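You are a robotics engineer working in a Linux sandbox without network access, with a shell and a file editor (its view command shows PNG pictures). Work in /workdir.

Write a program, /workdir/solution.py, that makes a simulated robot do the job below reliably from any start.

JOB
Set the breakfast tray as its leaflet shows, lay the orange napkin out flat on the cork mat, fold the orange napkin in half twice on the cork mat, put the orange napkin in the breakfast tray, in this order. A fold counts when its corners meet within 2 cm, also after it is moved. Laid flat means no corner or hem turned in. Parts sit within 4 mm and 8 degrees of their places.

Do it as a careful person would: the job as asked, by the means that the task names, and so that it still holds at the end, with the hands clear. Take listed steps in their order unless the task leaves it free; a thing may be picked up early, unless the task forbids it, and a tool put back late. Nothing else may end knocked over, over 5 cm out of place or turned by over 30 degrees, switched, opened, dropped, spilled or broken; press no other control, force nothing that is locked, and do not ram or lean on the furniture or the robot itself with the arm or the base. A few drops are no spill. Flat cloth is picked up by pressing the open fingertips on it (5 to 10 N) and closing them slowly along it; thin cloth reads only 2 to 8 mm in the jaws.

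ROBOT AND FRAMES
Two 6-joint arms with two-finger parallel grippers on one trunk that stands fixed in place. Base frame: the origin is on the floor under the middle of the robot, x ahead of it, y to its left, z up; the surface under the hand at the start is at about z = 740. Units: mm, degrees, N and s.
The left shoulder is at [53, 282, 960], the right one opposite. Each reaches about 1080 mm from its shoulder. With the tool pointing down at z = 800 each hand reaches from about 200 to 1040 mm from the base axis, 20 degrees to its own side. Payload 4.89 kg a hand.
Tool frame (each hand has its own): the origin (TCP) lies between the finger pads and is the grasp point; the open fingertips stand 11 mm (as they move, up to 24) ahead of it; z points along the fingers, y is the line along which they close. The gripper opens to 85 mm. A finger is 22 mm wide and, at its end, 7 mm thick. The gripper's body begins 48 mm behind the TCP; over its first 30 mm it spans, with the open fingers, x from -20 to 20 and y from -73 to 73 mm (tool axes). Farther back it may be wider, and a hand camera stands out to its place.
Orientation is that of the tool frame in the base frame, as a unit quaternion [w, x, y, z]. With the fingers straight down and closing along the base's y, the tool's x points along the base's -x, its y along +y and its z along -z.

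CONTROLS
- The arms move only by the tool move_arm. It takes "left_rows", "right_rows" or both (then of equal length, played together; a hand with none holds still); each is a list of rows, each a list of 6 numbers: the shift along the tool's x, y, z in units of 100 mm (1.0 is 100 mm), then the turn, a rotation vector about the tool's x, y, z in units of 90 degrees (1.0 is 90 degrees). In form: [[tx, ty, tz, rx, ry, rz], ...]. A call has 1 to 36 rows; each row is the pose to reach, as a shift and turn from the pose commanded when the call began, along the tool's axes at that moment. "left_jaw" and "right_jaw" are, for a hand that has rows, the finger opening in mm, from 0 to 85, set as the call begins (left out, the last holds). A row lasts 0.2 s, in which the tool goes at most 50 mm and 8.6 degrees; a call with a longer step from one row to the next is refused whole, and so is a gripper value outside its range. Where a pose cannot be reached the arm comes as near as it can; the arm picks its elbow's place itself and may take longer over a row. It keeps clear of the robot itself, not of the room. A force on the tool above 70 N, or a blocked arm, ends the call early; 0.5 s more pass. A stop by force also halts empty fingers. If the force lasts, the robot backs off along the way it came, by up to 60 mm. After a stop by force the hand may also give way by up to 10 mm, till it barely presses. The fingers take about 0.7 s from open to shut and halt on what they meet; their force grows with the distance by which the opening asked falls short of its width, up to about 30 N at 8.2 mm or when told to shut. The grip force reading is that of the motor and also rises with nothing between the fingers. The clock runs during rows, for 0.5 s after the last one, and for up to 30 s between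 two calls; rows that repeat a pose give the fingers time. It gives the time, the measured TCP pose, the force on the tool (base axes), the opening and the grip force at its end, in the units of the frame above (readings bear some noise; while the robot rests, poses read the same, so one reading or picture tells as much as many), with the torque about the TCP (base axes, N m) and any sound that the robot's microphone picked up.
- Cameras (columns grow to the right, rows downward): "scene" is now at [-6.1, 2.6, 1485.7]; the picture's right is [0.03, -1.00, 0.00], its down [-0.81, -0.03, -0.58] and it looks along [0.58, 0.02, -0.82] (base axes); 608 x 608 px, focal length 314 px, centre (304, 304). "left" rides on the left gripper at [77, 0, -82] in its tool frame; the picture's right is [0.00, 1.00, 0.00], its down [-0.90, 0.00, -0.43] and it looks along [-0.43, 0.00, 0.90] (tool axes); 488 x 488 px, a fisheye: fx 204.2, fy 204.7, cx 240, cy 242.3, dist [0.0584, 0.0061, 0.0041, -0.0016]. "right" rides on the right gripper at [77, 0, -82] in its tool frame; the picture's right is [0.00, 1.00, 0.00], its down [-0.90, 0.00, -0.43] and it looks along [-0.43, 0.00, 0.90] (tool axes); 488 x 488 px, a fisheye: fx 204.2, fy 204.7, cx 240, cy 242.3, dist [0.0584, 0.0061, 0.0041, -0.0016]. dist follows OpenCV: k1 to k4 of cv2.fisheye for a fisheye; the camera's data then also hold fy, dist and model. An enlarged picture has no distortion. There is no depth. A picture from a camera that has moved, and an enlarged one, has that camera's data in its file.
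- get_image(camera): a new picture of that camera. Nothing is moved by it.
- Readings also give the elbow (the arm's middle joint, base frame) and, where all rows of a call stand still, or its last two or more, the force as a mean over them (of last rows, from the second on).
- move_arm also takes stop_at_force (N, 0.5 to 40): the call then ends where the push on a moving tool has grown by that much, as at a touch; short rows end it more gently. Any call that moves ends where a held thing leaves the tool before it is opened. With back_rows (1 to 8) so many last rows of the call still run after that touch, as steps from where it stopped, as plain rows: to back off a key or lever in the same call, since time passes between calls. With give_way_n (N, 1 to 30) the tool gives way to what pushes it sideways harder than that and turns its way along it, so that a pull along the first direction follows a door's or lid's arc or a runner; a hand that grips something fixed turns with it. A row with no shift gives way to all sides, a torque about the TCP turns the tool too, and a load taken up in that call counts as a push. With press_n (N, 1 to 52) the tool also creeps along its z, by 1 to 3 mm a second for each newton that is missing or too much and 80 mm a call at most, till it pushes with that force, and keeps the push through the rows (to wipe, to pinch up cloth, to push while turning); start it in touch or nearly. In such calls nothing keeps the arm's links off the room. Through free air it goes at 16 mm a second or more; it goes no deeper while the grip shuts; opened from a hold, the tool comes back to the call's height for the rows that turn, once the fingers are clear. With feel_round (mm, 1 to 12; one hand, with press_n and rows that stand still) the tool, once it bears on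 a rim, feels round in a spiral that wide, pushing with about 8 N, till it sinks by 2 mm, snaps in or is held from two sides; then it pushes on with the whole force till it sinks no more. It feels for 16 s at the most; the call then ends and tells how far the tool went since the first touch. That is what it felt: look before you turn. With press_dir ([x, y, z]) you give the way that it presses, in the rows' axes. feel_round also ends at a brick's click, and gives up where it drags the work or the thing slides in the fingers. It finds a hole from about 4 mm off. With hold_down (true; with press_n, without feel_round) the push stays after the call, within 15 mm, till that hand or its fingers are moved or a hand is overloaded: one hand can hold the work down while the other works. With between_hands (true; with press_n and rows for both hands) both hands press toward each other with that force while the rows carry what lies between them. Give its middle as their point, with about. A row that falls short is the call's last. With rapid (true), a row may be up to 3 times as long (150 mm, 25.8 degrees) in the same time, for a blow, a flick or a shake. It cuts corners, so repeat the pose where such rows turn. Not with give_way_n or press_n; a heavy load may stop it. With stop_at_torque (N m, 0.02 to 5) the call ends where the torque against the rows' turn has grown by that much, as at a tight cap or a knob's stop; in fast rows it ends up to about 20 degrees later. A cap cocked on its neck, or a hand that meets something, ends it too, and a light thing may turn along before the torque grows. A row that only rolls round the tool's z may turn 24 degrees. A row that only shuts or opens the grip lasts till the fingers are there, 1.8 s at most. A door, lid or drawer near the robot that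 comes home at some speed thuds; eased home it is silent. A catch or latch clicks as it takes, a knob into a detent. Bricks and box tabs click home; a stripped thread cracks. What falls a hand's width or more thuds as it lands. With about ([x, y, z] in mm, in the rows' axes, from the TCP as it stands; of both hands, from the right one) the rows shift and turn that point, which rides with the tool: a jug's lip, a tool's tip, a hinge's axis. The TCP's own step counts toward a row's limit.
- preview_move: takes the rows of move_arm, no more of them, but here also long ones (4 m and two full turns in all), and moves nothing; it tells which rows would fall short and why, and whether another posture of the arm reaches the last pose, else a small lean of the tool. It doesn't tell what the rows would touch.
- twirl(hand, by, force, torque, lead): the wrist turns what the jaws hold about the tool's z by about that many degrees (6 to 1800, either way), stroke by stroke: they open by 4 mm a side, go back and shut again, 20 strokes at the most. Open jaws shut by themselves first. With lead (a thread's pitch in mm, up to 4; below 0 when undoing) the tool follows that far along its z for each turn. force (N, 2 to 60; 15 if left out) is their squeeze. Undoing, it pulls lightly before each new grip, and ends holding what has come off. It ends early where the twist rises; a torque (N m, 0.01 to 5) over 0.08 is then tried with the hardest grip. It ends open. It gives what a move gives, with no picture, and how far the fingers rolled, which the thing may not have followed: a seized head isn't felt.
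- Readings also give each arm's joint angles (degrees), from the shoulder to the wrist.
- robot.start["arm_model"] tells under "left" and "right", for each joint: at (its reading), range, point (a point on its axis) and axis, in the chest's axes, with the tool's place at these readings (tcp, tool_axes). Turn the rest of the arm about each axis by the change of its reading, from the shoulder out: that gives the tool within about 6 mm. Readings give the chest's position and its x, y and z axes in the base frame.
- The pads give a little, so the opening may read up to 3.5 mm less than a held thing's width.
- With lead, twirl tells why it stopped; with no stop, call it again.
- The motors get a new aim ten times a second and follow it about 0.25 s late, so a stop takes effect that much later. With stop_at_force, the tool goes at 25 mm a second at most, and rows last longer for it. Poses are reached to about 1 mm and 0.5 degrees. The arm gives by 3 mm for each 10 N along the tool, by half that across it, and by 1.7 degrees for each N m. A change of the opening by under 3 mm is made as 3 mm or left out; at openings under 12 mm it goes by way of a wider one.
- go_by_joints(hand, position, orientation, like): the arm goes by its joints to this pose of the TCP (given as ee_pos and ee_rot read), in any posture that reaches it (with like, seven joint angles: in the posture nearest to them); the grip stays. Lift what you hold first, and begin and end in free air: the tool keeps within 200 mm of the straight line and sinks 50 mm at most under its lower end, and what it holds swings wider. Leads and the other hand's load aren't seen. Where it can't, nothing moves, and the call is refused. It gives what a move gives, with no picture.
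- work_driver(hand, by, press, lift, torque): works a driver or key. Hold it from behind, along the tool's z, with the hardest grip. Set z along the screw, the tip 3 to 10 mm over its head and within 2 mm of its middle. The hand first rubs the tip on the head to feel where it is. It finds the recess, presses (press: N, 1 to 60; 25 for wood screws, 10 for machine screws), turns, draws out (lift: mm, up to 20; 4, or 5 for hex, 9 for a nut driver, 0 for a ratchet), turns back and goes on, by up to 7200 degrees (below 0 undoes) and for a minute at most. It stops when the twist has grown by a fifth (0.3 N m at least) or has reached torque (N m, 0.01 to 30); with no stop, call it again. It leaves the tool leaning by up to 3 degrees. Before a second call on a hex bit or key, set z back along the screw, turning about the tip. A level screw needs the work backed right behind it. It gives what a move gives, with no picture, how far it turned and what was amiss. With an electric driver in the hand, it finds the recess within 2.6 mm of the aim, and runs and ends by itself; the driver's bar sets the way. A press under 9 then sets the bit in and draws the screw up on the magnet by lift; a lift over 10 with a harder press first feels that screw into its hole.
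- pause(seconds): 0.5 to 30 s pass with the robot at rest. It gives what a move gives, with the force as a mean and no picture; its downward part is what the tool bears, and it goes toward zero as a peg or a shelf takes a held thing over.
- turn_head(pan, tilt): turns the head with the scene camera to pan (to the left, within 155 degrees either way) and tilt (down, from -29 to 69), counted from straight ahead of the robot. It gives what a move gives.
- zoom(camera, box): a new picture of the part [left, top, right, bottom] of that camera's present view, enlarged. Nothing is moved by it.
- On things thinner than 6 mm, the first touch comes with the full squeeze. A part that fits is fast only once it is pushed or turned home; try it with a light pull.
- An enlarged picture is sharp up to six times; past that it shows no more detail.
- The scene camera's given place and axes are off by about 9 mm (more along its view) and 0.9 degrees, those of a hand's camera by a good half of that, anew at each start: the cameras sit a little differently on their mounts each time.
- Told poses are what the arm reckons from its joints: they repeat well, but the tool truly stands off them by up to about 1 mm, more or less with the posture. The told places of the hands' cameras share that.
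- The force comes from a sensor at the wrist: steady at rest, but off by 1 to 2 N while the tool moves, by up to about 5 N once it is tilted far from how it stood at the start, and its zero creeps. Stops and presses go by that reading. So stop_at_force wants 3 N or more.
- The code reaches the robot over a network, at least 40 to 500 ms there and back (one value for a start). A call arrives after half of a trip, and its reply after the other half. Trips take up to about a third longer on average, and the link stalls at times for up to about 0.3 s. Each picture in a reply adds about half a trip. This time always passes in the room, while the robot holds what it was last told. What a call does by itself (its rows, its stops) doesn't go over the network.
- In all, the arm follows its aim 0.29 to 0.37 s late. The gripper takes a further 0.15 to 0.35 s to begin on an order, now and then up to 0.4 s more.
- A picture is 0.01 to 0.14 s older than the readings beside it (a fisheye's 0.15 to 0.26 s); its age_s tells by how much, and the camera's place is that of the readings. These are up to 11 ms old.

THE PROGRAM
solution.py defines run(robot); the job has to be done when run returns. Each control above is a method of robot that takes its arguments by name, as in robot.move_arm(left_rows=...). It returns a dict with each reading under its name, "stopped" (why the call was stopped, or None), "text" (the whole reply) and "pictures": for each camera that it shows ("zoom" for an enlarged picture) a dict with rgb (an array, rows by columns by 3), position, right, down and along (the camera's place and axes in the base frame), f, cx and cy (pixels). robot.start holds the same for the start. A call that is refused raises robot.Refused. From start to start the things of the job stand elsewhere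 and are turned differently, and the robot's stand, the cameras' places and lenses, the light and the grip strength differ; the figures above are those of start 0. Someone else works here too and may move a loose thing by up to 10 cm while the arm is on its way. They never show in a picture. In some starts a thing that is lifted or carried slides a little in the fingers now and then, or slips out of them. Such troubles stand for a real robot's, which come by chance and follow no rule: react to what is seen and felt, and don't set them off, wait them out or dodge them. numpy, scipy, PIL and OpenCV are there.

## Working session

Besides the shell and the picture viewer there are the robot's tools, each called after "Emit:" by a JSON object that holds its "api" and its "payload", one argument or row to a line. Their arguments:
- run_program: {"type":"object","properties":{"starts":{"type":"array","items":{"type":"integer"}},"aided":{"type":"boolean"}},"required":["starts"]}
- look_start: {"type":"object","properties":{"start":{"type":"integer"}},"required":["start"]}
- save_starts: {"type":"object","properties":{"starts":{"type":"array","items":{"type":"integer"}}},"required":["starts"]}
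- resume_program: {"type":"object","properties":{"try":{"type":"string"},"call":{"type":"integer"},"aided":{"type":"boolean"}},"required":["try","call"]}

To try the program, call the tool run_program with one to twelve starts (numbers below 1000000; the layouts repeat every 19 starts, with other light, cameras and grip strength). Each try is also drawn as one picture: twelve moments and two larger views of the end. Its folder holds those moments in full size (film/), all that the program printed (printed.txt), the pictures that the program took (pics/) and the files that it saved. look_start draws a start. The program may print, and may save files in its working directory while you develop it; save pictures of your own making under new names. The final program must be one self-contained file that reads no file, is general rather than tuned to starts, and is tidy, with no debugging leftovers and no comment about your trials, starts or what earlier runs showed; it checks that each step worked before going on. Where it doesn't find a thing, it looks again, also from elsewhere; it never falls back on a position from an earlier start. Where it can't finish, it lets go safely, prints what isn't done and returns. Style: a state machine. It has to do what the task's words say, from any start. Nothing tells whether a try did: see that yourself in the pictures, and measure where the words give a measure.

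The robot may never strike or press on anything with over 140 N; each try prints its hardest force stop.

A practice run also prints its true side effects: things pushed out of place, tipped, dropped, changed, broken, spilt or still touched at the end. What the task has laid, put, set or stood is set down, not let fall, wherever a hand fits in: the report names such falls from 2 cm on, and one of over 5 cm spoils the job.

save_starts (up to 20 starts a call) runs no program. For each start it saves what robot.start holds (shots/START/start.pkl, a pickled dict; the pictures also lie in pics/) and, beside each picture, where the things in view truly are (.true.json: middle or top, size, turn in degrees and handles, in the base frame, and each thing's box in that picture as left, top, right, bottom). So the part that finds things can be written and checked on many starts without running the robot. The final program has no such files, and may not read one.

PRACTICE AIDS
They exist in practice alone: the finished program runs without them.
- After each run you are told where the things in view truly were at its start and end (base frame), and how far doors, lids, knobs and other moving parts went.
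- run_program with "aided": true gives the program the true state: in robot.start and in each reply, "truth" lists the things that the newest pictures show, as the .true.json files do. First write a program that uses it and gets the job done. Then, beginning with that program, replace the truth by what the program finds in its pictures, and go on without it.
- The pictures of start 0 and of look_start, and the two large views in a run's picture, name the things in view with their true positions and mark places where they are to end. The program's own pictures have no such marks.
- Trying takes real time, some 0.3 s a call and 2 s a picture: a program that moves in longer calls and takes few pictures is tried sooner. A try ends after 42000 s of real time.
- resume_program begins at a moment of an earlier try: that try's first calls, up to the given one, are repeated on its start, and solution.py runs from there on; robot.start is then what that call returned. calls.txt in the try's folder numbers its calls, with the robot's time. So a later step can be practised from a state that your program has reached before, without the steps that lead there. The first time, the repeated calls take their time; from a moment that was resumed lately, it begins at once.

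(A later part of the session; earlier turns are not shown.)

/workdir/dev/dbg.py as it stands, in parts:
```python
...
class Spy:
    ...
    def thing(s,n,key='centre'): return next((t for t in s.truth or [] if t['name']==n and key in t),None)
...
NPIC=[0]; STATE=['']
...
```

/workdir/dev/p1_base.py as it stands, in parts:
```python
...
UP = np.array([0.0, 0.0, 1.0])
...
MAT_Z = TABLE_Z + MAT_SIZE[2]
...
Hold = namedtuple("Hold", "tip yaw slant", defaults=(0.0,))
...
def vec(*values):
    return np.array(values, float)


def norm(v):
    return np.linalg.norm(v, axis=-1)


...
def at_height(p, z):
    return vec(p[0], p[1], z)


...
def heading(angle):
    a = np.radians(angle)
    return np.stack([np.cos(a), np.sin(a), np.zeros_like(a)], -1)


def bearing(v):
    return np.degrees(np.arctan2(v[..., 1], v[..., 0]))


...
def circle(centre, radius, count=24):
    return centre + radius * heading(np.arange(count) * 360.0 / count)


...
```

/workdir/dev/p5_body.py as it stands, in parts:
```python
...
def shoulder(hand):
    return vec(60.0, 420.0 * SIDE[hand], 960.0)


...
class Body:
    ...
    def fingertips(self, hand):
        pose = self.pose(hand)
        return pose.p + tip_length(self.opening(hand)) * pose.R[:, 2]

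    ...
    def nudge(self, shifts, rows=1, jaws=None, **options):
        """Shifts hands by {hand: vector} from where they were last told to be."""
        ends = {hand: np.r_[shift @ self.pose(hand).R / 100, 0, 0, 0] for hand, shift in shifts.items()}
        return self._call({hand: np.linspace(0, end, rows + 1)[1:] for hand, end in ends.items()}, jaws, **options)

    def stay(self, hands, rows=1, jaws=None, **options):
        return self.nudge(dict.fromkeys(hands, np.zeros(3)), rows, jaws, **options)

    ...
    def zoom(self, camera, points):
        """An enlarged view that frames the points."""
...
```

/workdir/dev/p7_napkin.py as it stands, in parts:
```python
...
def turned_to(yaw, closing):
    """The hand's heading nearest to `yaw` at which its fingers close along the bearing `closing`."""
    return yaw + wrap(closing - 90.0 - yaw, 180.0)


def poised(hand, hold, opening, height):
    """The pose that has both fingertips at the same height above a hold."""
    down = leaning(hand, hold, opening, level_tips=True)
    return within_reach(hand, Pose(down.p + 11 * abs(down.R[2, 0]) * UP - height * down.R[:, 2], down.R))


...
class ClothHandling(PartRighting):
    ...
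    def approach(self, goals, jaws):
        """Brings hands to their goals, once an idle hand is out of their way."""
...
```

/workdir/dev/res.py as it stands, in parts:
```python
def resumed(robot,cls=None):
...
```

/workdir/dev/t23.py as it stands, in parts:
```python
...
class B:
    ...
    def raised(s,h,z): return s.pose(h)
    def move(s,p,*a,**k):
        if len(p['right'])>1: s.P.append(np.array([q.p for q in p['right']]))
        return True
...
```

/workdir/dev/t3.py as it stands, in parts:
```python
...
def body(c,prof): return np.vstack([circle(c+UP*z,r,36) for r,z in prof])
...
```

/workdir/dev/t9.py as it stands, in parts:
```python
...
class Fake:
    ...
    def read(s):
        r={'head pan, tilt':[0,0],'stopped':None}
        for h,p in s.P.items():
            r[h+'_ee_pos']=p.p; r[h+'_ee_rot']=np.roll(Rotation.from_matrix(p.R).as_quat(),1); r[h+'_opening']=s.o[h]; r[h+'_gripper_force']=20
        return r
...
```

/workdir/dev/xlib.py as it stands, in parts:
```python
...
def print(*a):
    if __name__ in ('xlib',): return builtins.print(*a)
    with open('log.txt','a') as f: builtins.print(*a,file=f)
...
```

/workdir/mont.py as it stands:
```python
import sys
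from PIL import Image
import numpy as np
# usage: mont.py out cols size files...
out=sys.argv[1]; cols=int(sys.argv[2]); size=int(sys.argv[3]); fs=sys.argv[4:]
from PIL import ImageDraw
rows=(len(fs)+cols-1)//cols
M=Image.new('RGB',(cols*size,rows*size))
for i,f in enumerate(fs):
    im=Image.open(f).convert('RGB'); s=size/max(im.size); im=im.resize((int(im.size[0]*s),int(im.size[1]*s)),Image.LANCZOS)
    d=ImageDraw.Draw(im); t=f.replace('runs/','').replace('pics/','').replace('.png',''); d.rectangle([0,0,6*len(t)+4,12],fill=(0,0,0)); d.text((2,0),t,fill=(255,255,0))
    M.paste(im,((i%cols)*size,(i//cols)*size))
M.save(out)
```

View /workdir/pics/m.png

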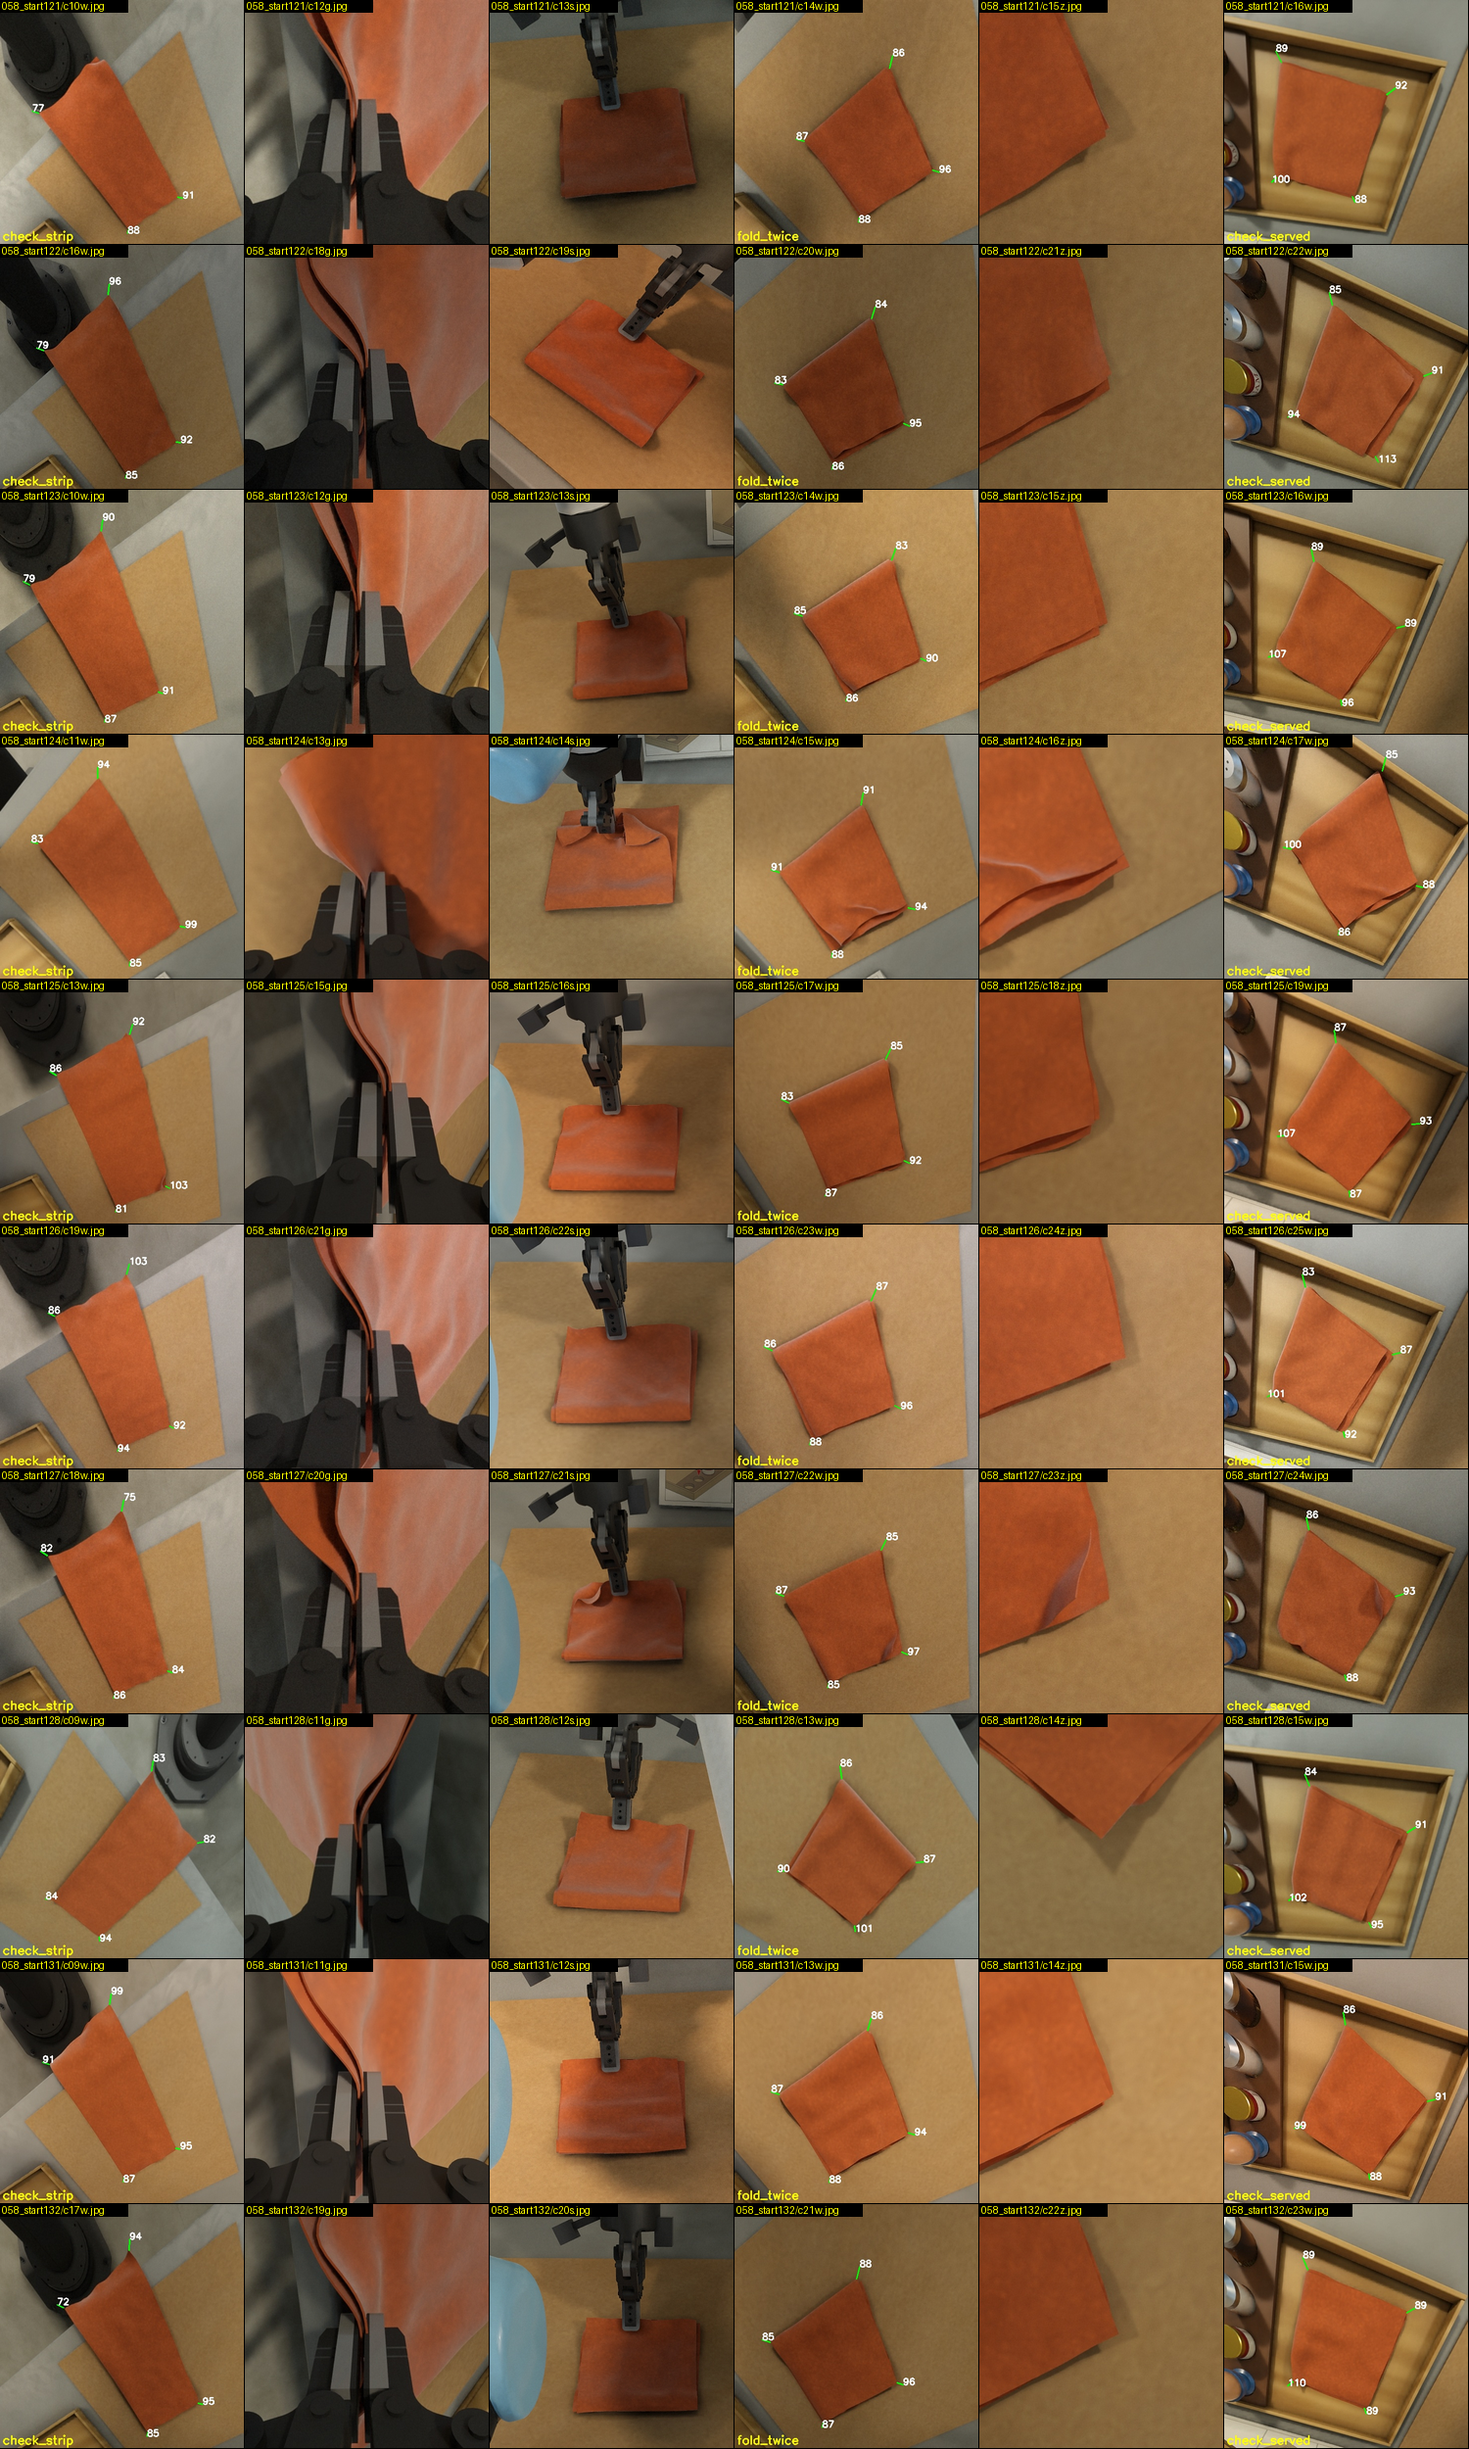

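```bash
cd /workdir; cat > cu.py <<'E'
import glob,re,sys,json,pickle,numpy as np,os
for run in sys.argv[1:]:
  for d in sorted(glob.glob('runs/%s_*'%run)):
    if not os.path.exists(d+'/cal.pkl'): continue
    L=open(d+'/log.txt').read().split('\n'); st=prev=''; nap=None; out=[]
    m=pickle.load(open(d+'/cal.pkl','rb'))[1]; a=np.radians(m[2]); R=np.array([[np.cos(a),np.sin(a),0],[-np.sin(a),np.cos(a),0],[0,0,1]])
    for l in L:
        if l.startswith('STATE'): prev,st=st,l.split()[1]
        elif l.startswith('     nap'): nap=np.array(json.loads(l[9:l.rindex(']')+1]))+.5; op=l[l.rindex(']')+1:].split()[0]
        elif l.startswith('RESULT inspect') and prev=='slide_back':
            c=(nap-[m[0],m[1],744])@R.T; o=[np.argmax((c-c.mean(0))[:,:2]@v) for v in ((1,-1),(1,1),(-1,1),(-1,-1))]; c=c[o]
            z=c[:,0]+1j*c[:,1]; S=146*np.array([1-1j,1+1j,-1+1j,-1-1j]); w=np.ones(4)
            for _ in range(20):
                zc,sc=np.average(z,weights=w),np.average(S,weights=w); r=np.sum(w*(z-zc)*np.conj(S-sc)); r/=abs(r); e=abs(z-zc-r*(S-sc)); w=1/(e**2+9)
            g=re.search(r'gaps \[(.*?)\]',l).group(1).split()
            out.append(' '.join('%d:%2d/%-2d'%(o[k],e[k],c[k,2]) for k in range(4))+' op%s v%.0f'%(op,max(map(float,g))))
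        elif l.startswith('RESULT check_served') or l.startswith('RESULT fold_twice'):
            D=np.linalg.norm(nap[:,None]-nap[None],axis=2).max(); out[-1]+=' >%.0f'%D
    if out: print(d[5:8],d.split('start')[1].ljust(3),'\n        '.join(out))
E
echo "FR FL NL NR own:inward/z"; python3 cu.py 047 053 058
```

```text
FR FL NL NR own:inward/z
047 57  1: 2/2  0: 9/0  3:16/9  2: 0/0  op0.97 v12 >20 >24
047 58  1: 2/0  2: 3/0  3: 8/0  0: 2/9  op0.96 v10
047 59  2: 0/0  1: 0/0  0: 0/0  3: 7/6  op0.98 v8 >13 >18
047 60  0: 0/0  3: 3/0  2: 1/2  1:10/0  op0.98 v10
047 61  3: 4/0  0: 0/7  1:16/0  2: 2/0  op0.98 v12
        2: 2/5  3: 6/0  0: 3/10 1:10/0  op0.98 v11
047 66  0: 0/7  1: 1/0  2: 2/0  3: 9/0  op0.98 v8
        0: 0/7  1: 1/0  2: 3/0  3:11/0  op0.98 v7 >15 >20
047 67  0: 4/4  1: 3/0  2: 8/4  3: 2/0  op0.98 v9 >23 >22
        0: 1/6  1: 5/6  2: 5/5  3: 2/0  op0.97 v12 >17 >19
047 72  0: 0/16 1:46/8  2:12/0  3:35/18 op0.91 v43
        0:17/20 1:38/14 2: 0/0  3:30/19 op0.92 v17
        0:10/18 1:32/16 2: 0/0  3:31/19 op0.94 v18
        3: 7/0  2: 1/9  1:16/0  0: 2/0  op0.98 v15
047 74  2: 1/0  1: 5/0  0: 9/0  3: 1/7  op0.97 v9
        3: 1/2  2: 1/5  1:14/23 0:11/0  op0.96 v9
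053 76  3: 5/2  0: 4/2  1: 1/1  2:10/2  op0.95 v12 >8 >16
053 77  3: 5/9  0: 2/3  1: 6/1  2: 0/3  op0.98 v5 >9 >9
053 78  3: 4/7  2: 0/6  1:13/0  0: 0/0  op0.98 v9 >11 >11
053 80  2: 0/8  1: 6/0  0:12/0  3: 1/0  op0.97 v8 >15 >11
053 85  0: 0/13 1: 3/1  2: 4/0  3: 4/0  op0.97 v8 >8 >12
053 86  3: 8/4  0: 1/17 1:11/4  2: 2/0  op0.96 v7
        3: 5/3  0: 1/16 1:10/5  2: 1/0  op0.97 v6 >13 >9
053 87  2: 4/2  1: 1/0  0: 7/0  3: 0/0  op0.97 v10 >11 >13
053 90  1: 2/0  0: 4/0  3: 7/0  2: 2/0  op0.97 v12 >18 >17
053 91  2: 1/0  1: 0/0  0: 3/0  3: 6/0  op0.98 v8 >14 >17
053 93  2: 1/8  1: 2/2  0: 8/1  3: 2/3  op0.97 v14 >12 >15
058 121 3: 5/0  2: 0/3  1:10/0  0: 2/0  op0.99 v11 >11 >11
058 122 2:27/0  1:99/1  0: 0/10 3:33/1  op0.82 v14
        2:29/0  1:96/1  0: 0/17 3:37/2  op0.82 v15
        2:31/0  1:93/1  0: 0/16 3:42/2  op0.82 v14
        2: 1/0  1:16/0  0:11/5  3: 2/2  op0.96 v16 >12 >19
058 123 2: 1/0  3: 2/0  0: 3/13 1: 7/0  op0.98 v9 >9 >14
058 124 1: 2/0  0: 4/0  3: 7/0  2: 2/11 op0.98 v10 >16 >14
058 125 2: 3/1  1:28/24 0:19/1  3: 1/0  op0.94 v18
        2: 1/2  1:27/24 0:14/1  3: 1/0  op0.96 v17 >13 >12
058 126 1: 7/0  0: 5/3  3: 7/8  2: 8/1  op0.95 v14 >12 >14
058 127 2: 1/5  3: 0/2  0: 5/5  1:10/17 op0.97 v6 >44 >42
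058 128 1: 3/1  2: 1/0  3: 1/3  0: 7/6  op0.96 v12 >27 >21
058 131 2: 3/0  1: 1/0  0: 2/0  3: 9/3  op0.96 v7 >9 >10
058 132 1:28/0  0: 1/0  3:11/14 2: 4/0  op0.97 v24
        1:27/0  0: 1/0  3:11/12 2: 3/0  op0.97 v23
        1:26/0  0: 1/0  3:11/12 2: 3/0  op0.97 v23 >26 >24
```

```bash
cd /workdir && cat cr.py; python3 cr.py 058 | cut -c1-400; cat rs ex; cat dev/xs.py | head -30
```

```text
import glob,re,sys,json,numpy as np,collections
for d in sorted(sum([glob.glob('runs/%s_*'%r) for r in sys.argv[1:]],[])):
    L=open(d+'/log.txt').read().split('\n'); st=''; nap=None; o=[]
    for i,l in enumerate(L):
        if l.startswith('STATE'): st=l.split()[1]; nap0=nap
        elif l.startswith('     nap'): nap=np.array(json.loads(l[9:l.rindex(']')+1]))
        elif '-> cloth' in l: area=l.split()[4]
        elif l.startswith('RESULT inspect') and 'open' in l and float(l.split('open ')[1].split()[0])>.9:
            c=nap.mean(0); o.append('[z%s r%s]'%(''.join('%d,'%v for v in nap[:,2]-744),''.join('%d,'%v for v in 207-np.linalg.norm((nap-c)[:,:2],axis=1))))
        elif 'move_arm' in l and 'jaw=0.0' in l and nap is not None and st.startswith('take'):
            n1=np.array(json.loads(L[i+1][9:L[i+1].rindex(']')+1])) if L[i+1].startswith('     nap') else nap
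            for h,p in re.findall(r'\| (.) (\[.*?\]) o',l):
                p=np.array(json.loads(p)); d0=np.linalg.norm((nap0-p)[:,:2],axis=1); d1=np.linalg.norm((n1-p)[:,:2],axis=1)
                o.append(st[5].upper()+(area[1:4] if st[5]=='e' else '')+''.join('(c%d:%d>%d)'%(k,d0[k],d1[k]) for k in range(4) if d0[k]<52))
    if o: print(d[-2:],' '.join(o))
21 H(c0:21>21)(c2:45>27) E.26(c3:24>25) E.37(c3:47>32) N S S [z0,0,3,0, r4,7,0,6,]
22 H(c0:41>49) E.32(c2:30>20) E.47 N S S S S S S S S [z5,0,0,2, r9,12,3,7,]
23 H(c0:19>17)(c2:49>20) E.33 E.43 N S S(c2:45>40) [z13,0,0,0, r4,5,-1,0,]
24 H(c0:24>24) E.22(c3:19>23) E.33(c2:35>33) E.37 N S S [z0,0,11,0, r2,3,3,4,]
25 H(c0:30>32) E.18(c1:32>24) E.45 N(c1:18>7) S S [z1,24,1,0, r10,15,11,9,] S S [z1,24,2,0, r7,17,8,9,]
26 H E.34(c3:24>21) E.22(c0:28>24) N N N E.35(c2:36>35) E.33 E.37 N(c3:26>20) N N S S [z3,0,1,8, r7,7,7,7,]
27 H(c0:37>37)(c2:48>48) E.23 E.36 E.55 E.33(c2:39>40) N N N E.42 E.35 S S [z5,17,5,2, r4,8,2,3,]
28 H(c0:37>28)(c2:34>10) E.32 E.34 S S [z6,1,0,3, r5,3,1,1,]
31 H(c0:44>52) E.29 E.36(c0:23>16) S S [z0,0,0,3, r4,2,1,3,]
32 H(c0:36>46) E.25 E.24 E.27(c0:38>42)(c2:30>30) E.26(c1:44>42) E.40(c1:48>15) N S(c3:50>34) S [z0,0,0,14, r1,24,4,16,] S S [z0,0,0,12, r1,23,4,15,] S S [z0,0,0,12, r1,23,4,15,]
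#!/bin/bash
# ./rs TRYDIR driver.py : builds solution.py for resume_program with that try's calibration
cd /workdir
python3 - "$1" <<'P'
import pickle,sys
e,m,t=pickle.load(open('runs/%s/cal.pkl'%sys.argv[1],'rb'))
open('dev/res.py','w').write(f'''
def resumed(robot,cls=None):
    spy=Spy(robot); job=(cls or NapkinServing)(Body(spy)); job.waiting=[]
    e={{k:np.array(v) for k,v in {({k:v.tolist() for k,v in e.items()})}.items()}}
    job.body.errors.update(e); job.mat=Slab(MAT_SIZE,*{m.tolist()}); job.tray=Slab(TRAY_SIZE,*{t.tolist()}); job.facing=0.7*job.mat.yaw
    pickle.dump((e,job.mat.place,job.tray.place),open('cal.pkl','wb'))
    for h in SIDE:
        if 0.4<job.body.opening(h)<12:
            p=job.body.pose(h); job.holds[h]=Hold(p.p+24*p.R[:,2],wrap(yaw_of(p)))
    job.cloth=Cloth(circle(job.mat.point(0,0,MAT_Z),100)); job.napkin=job.cloth.centre
    return spy,job
''')
P
./mk p1_base.py p2_see.py p3_parts.py p4_cloth.py p5_body.py p6_tray.py p7_napkin.py dbg.py res.py $2
#!/bin/bash
cd /workdir; ./rs 010_start0 e8.py; echo "V=$1" >> solution.py
G=namedtuple('G','centre inward yaw share splay',defaults=[1.,0.])
def sweep(job,gs,op=40,F=7,steps=3,tilt=1.5,z=MAT_Z):
    b=job.body; LOG('TEST',op,F,steps,tilt)
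    yaw={h:turned_to(g.yaw,g.inward) for h,g in gs.items()}
    R={h:spin(heading(g.inward-90),tilt*g.share)@spin(heading(yaw[h]-90),g.splay)@tool_down(yaw[h]) for h,g in gs.items()}
    tip={h:at_height(g.centre,z) for h,g in gs.items()}
    P=lambda h,up:Pose(tip[h]-tip_length(op)*R[h][:,2]+(up+11*abs(R[h][2,0]))*UP,R[h])
    job.approach({h:P(h,30) for h in gs},op)
    b.move({h:[P(h,5)] for h in gs},speed=70)
    b.stay(gs,3,press_n=F)
    for k in range(1,steps+1):
        b._call({h:[np.r_[(g.share*op/2/steps*heading(g.inward))@R[h]/100*s,0,0,0] for s in (.3,.7,1)] for h,g in gs.items()},op*(1-k/steps),press_n=F)
    job.holds.update({h:Hold(tip[h]+g.share*op/2*heading(g.inward),yaw[h],g.splay) for h,g in gs.items()})
```

```bash
cd /workdir && for s in 125 127 132; do grep -A1 -E "STATE (fold_once|check_tray|take_sides)" runs/058_start$s/log.txt | grep -v "^--" | cut -c1-60 | paste - - ; done; tail -3 runs/058_start127/calls.txt | cut -c1-200; awk '/STATE fold_once/{f=1} f' runs/058_start127/log.txt | grep -E "STATE|nap " | cut -c1-130 | head -40
```

```text
STATE take_sides	  [199 467.5s r886] move_arm r_rows=23 r_jaw=42.0 l_rows=23 
STATE take_sides	  [224 538.4s r1047] move_arm l_rows=21 l_jaw=42.0 r_rows=21
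STATE fold_once	  [248 606.3s r1193] move_arm l_rows=23 l_jaw=42.0 r_rows=23
STATE check_tray	  [279 681.4s r1323] move_arm l_rows=18 l_jaw=85.0 r_rows=18
STATE take_sides	  [298 624.2s r1563] move_arm l_rows=21 l_jaw=42.0 r_rows=21
STATE fold_once	  [322 681.6s r1686] move_arm l_rows=23 l_jaw=42.0 r_rows=23
STATE check_tray	  [353 747.6s r1812] move_arm l_rows=20 l_jaw=85.0 r_rows=20
STATE take_sides	  [244 487.5s r1100] move_arm l_rows=21 l_jaw=42.0 r_rows=21
STATE take_sides	  [268 539.5s r1200] move_arm r_rows=23 r_jaw=42.0 l_rows=23
STATE take_sides	  [292 595.4s r1310] move_arm r_rows=23 r_jaw=42.0 l_rows=23
STATE fold_once	  [316 648.0s r1400] move_arm l_rows=21 l_jaw=42.0 r_rows=21
STATE check_tray	  [347 711.2s r1519] move_arm l_rows=20 l_jaw=85.0 r_rows=20
367 773.8 s zoom
368 774.2 s zoom
369 778.5 s move_arm
STATE fold_once
     nap [[657, 247, 751], [669, -11, 762], [955, -7, 751], [948, 257, 746]] 0.91 762.0
     nap [[656, 244, 748], [668, -9, 761], [954, -5, 751], [947, 254, 745]] 0.89 761.0
     nap [[656, 243, 749], [667, -10, 761], [954, -5, 752], [947, 254, 746]] 0.89 768.0
     nap [[659, 199, 747], [666, 35, 744], [951, 46, 747], [947, 204, 744]] 0.55 847.0
     nap [[568, 279, 764], [573, 249, 766], [852, 254, 761], [856, 271, 761]] 0.07 908.0
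     nap [[567, 225, 753], [570, 215, 726], [856, 225, 744], [856, 231, 745]] 0.45 783.0
     nap [[566, 196, 752], [571, 189, 723], [856, 200, 744], [857, 201, 747]] 0.48 764.0
STATE check_strip
     nap [[566, 196, 753], [571, 189, 723], [856, 200, 744], [857, 201, 747]] 0.51 754.0
STATE scoop_end
     nap [[569, 198, 759], [565, 183, 733], [856, 200, 744], [857, 201, 747]] 0.51 760.0
     nap [[569, 197, 759], [566, 183, 733], [856, 200, 744], [857, 201, 747]] 0.51 759.0
     nap [[570, 197, 760], [566, 183, 733], [856, 200, 744], [857, 201, 747]] 0.51 760.0
     nap [[570, 197, 759], [565, 183, 733], [856, 200, 744], [857, 201, 747]] 0.51 759.0
     nap [[572, 199, 762], [565, 180, 738], [856, 200, 744], [857, 201, 747]] 0.51 765.0
STATE fold_twice
     nap [[572, 198, 762], [565, 180, 738], [856, 200, 744], [857, 201, 747]] 0.51 765.0
     nap [[862, 198, 747], [814, 173, 763], [856, 200, 744], [860, 200, 746]] 0.26 774.0
     nap [[863, 199, 745], [824, 176, 776], [856, 200, 744], [860, 200, 744]] 0.26 776.0
     nap [[863, 204, 744], [848, 180, 778], [856, 200, 744], [859, 201, 744]] 0.26 778.0
STATE check_tray
STATE serve
     nap [[862, 203, 745], [847, 179, 778], [855, 199, 744], [859, 200, 744]] 0.26 778.0
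     nap [[861, 203, 745], [847, 180, 778], [855, 199, 744], [859, 200, 744]] 0.25 778.0
     nap [[861, 202, 745], [847, 180, 777], [854, 198, 744], [858, 199, 744]] 0.24 777.0
     nap [[859, 200, 745], [844, 178, 777], [853, 197, 744], [856, 198, 744]] 0.25 777.0
     nap [[783, -144, 748], [797, -168, 780], [785, -149, 747], [785, -145, 747]] 0.24 780.0
     nap [[783, -143, 748], [797, -167, 780], [785, -148, 747], [785, -144, 747]] 0.26 780.0
STATE check_served
```

```bash
cd /workdir && cat > dev/e8.py <<'E'
def show(job,tag,h,p):
    v=job.body.zoom(h,circle(p,60)); NPIC[0]+=1; cv2.imwrite('c%02dz.jpg'%NPIC[0],v.rgb[...,::-1])
    C=np.array(job.body.robot.thing('orange napkin')['own_corners']); print(tag,C.astype(int).tolist(),int(norm(C[:,None]-C[None]).max()))
def iron(job,h,tip,out,secs,op=30,F=5,z=7,start=50,end=8):
    b=job.body; yaw=turned_to(bearing(tip-shoulder(h)),out)
    P=lambda inside,up:poised(h,Hold(at_height(tip-(inside+op/2+3.5)*heading(out),MAT_Z),yaw),op,up)
    job.approach({h:P(start,50)},op); b.move({h:[P(start,z)]},100); b.move({h:[P(end,z)]},40)
    while secs>0:
        b.stay([h],min(36,int(secs*5)),press_n=F); secs-=7.2
    b.nudge({h:15*UP},3); b.move({h:[b.raised(h,850)]},100,settle=8)
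def run(robot):
    spy,job=resumed(robot); h='left'; tip=vec(860,201,MAT_Z); show(job,'start',h,tip)
    for secs in (1,7,28):
        iron(job,h,tip,45,secs); show(job,secs,h,tip)
    job.body.robot.pause(seconds=10); show(job,'later',h,tip)
E
./rs 058_start127 e8.py
```

```text
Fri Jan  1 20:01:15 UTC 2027
```

Emit:
{"api": "resume_program", "payload": {
  "try": "058_start127",
  "call": 352,
  "aided": true
}}

```text
start 127: the program ran to its end; ended at 826 s after 28 calls; force stops 0; side effects: none; picture: runs/067_start127/film.png
truly, at the start (base frame, mm): egg cup middle [676.0, -323.0, 763.0], turned -90.0 degrees; boiled egg middle [697.0, -496.0, 767.0], turned 25.0 degrees; salt pot middle [614.0, -178.0, 768.0], turned -75.0 degrees; pepper pot middle [650.0, -85.0, 768.0], turned -9.0 degrees; little jam jar middle [674.0, -253.0, 762.0], turned -64.0 degrees; orange napkin middle [879.0, 426.0, 762.0], its own corners [[844.0, 438.0, 743.0], [888.0, 346.0, 742.0], [842.0, 396.0, 780.0], [839.0, 506.0, 741.0]], 18% lying open; cork mat top [813.0, 125.0, 743.0], turned -90.0 degrees; breakfast tray top [838.0, -220.0, 746.0], turned -90.0 degrees; egg ring middle [656.0, -402.0, 746.0], turned -90.0 degrees; breakfast tray middle [838.0, -260.0, 752.0], turned -90.0 degrees
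truly, at the end (base frame, mm): egg cup middle [917.0, -381.0, 769.0], turned -50.0 degrees; boiled egg middle [917.0, -381.0, 797.0], turned 24.0 degrees; salt pot middle [805.0, -380.0, 774.0], turned -76.0 degrees; pepper pot middle [752.0, -379.0, 774.0], turned -9.0 degrees; little jam jar middle [859.0, -380.0, 768.0], turned -63.0 degrees; orange napkin middle [794.0, 132.0, 747.0], its own corners [[863.0, 205.0, 744.0], [862.0, 196.0, 763.0], [856.0, 200.0, 744.0], [859.0, 201.0, 744.0]], 26% lying open; cork mat top [813.0, 125.0, 743.0], turned -90.0 degrees; breakfast tray top [837.0, -220.0, 746.0], turned -90.0 degrees; breakfast tray leaflet middle [1134.0, -116.0, 873.0], turned -95.0 degrees
start [[863, 204, 744], [848, 180, 778], [856, 200, 744], [859, 201, 744]] 44
1 [[863, 205, 744], [861, 195, 764], [856, 200, 744], [859, 201, 744]] 22
7 [[863, 205, 744], [862, 195, 764], [856, 200, 744], [859, 201, 744]] 22
28 [[863, 205, 744], [862, 196, 763], [856, 200, 744], [859, 201, 744]] 21
later [[863, 205, 744], [862, 196, 763], [856, 200, 744], [859, 201, 744]] 21
```

```bash
cd /workdir
cat > dev/e8.py <<'E'
def show(job,tag,h,p):
    v=job.body.zoom(h,circle(p,60)); NPIC[0]+=1; cv2.imwrite('c%02dz.jpg'%NPIC[0],v.rgb[...,::-1])
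    C=np.array(job.body.robot.thing('orange napkin')['own_corners']); print(tag,C.astype(int).tolist(),int(norm(C[:,None]-C[None]).max()))
def iron(job,h,tip,out,close,op=48,F=5,z=7,start=50,end=8):
    b=job.body; yaw=turned_to(bearing(tip-shoulder(h)),out)
    P=lambda inside,up:poised(h,Hold(at_height(tip-(inside+op/2+3.5)*heading(out),MAT_Z),yaw),op,up)
    job.approach({h:P(start,50)},op); b.move({h:[P(start,z)]},100); b.move({h:[P(end,z)]},40)
    b.stay([h],4,press_n=F)
    b.stay([h],3,jaws=op-close,press_n=F)
    v=b.zoom(h,circle(b.fingertips(h),50)); NPIC[0]+=1; cv2.imwrite('c%02dg.jpg'%NPIC[0],v.rgb[...,::-1])
    b.stay([h],3,jaws=op,press_n=F)
    b.nudge({h:15*UP},3); b.move({h:[b.raised(h,850)]},100,settle=8)
def run(robot):
    spy,job=resumed(robot); h='left'; tip=vec(860,201,MAT_Z)
    for close in (5,10,16,24):
        iron(job,h,tip,45,close); show(job,close,h,tip)
E
./rs 058_start127 e8.py
```

```text
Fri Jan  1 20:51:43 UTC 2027
```

Emit:
{"api": "resume_program", "payload": {
  "try": "058_start127",
  "call": 352,
  "aided": true
}}

```text
start 127: the program ran to its end; ended at 806 s after 41 calls; force stops 0; side effects: none; picture: runs/068_start127/film.png
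truly, at the start (base frame, mm): egg cup middle [676.0, -323.0, 763.0], turned -90.0 degrees; boiled egg middle [697.0, -496.0, 767.0], turned 25.0 degrees; salt pot middle [614.0, -178.0, 768.0], turned -75.0 degrees; pepper pot middle [650.0, -85.0, 768.0], turned -9.0 degrees; little jam jar middle [674.0, -253.0, 762.0], turned -64.0 degrees; orange napkin middle [879.0, 426.0, 762.0], its own corners [[844.0, 438.0, 743.0], [888.0, 346.0, 742.0], [842.0, 396.0, 780.0], [839.0, 506.0, 741.0]], 18% lying open; cork mat top [813.0, 125.0, 743.0], turned -90.0 degrees; breakfast tray top [838.0, -220.0, 746.0], turned -90.0 degrees; egg ring middle [656.0, -402.0, 746.0], turned -90.0 degrees; breakfast tray middle [838.0, -260.0, 752.0], turned -90.0 degrees
truly, at the end (base frame, mm): egg cup middle [917.0, -381.0, 769.0], turned -50.0 degrees; boiled egg middle [917.0, -381.0, 797.0], turned 24.0 degrees; salt pot middle [805.0, -380.0, 774.0], turned -76.0 degrees; pepper pot middle [752.0, -379.0, 774.0], turned -9.0 degrees; little jam jar middle [859.0, -380.0, 768.0], turned -63.0 degrees; orange napkin middle [823.0, 151.0, 750.0], its own corners [[882.0, 242.0, 744.0], [897.0, 245.0, 759.0], [850.0, 192.0, 744.0], [856.0, 195.0, 744.0]], 29% lying open; cork mat top [813.0, 125.0, 743.0], turned -90.0 degrees; breakfast tray top [837.0, -220.0, 746.0], turned -90.0 degrees; breakfast tray leaflet middle [1134.0, -116.0, 873.0], turned -95.0 degrees
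5 [[862, 204, 744], [863, 195, 763], [855, 198, 744], [858, 199, 744]] 21
10 [[861, 204, 744], [865, 200, 759], [852, 195, 744], [855, 196, 744]] 20
16 [[873, 222, 744], [878, 222, 760], [850, 192, 744], [854, 195, 744]] 44
24 [[882, 242, 744], [897, 245, 759], [850, 192, 744], [856, 195, 744]] 72
```

```bash
cd /workdir && d=$(ls -d runs/0*_start127 | tail -1); echo $d; python3 mont.py pics/m.png 4 300 $d/c0*.jpg
```

```text
runs/068_start127
```

View /workdir/pics/m.png

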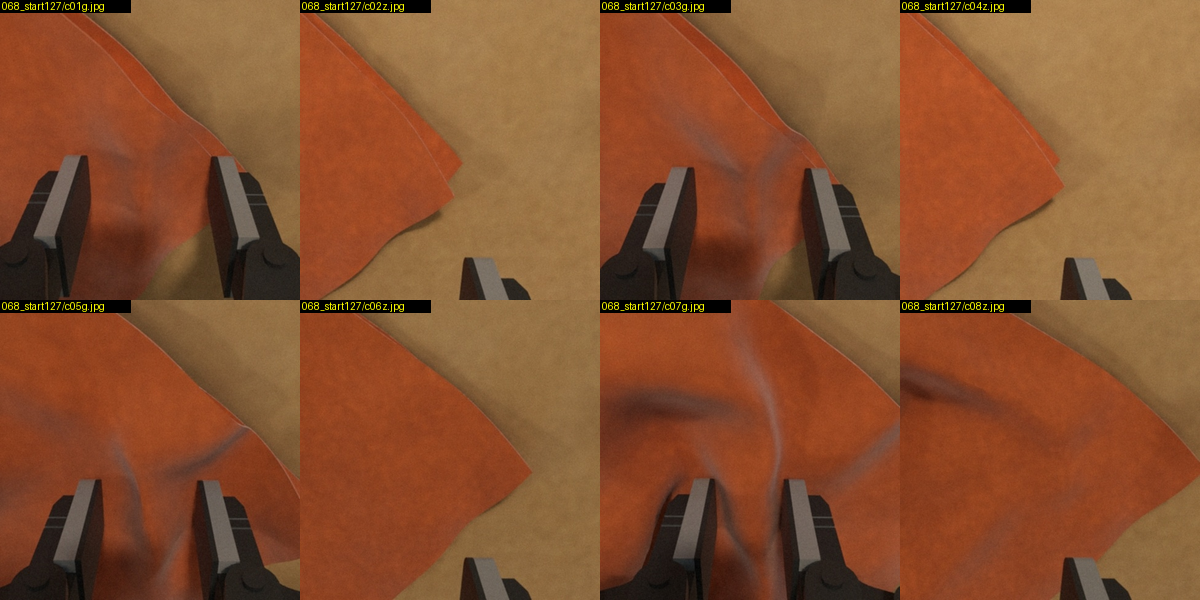

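```bash
cd /workdir; python3 mont.py pics/m.png 4 360 runs/058_start122/c0{7,8,9}w.jpg runs/058_start122/c14w.jpg runs/058_start125/c08w.jpg runs/058_start125/c10w.jpg runs/058_start132/c11w.jpg runs/058_start132/c12w.jpg; ls runs/058_start132/c*w.jpg | xargs -n1 basename | tr '\n' ' '
```

```text
c01w.jpg c02w.jpg c03w.jpg c04w.jpg c05w.jpg c06w.jpg c07w.jpg c08w.jpg c09w.jpg c10w.jpg c11w.jpg c12w.jpg c13w.jpg c14w.jpg c15w.jpg c16w.jpg c17w.jpg c21w.jpg c23w.jpg 
```

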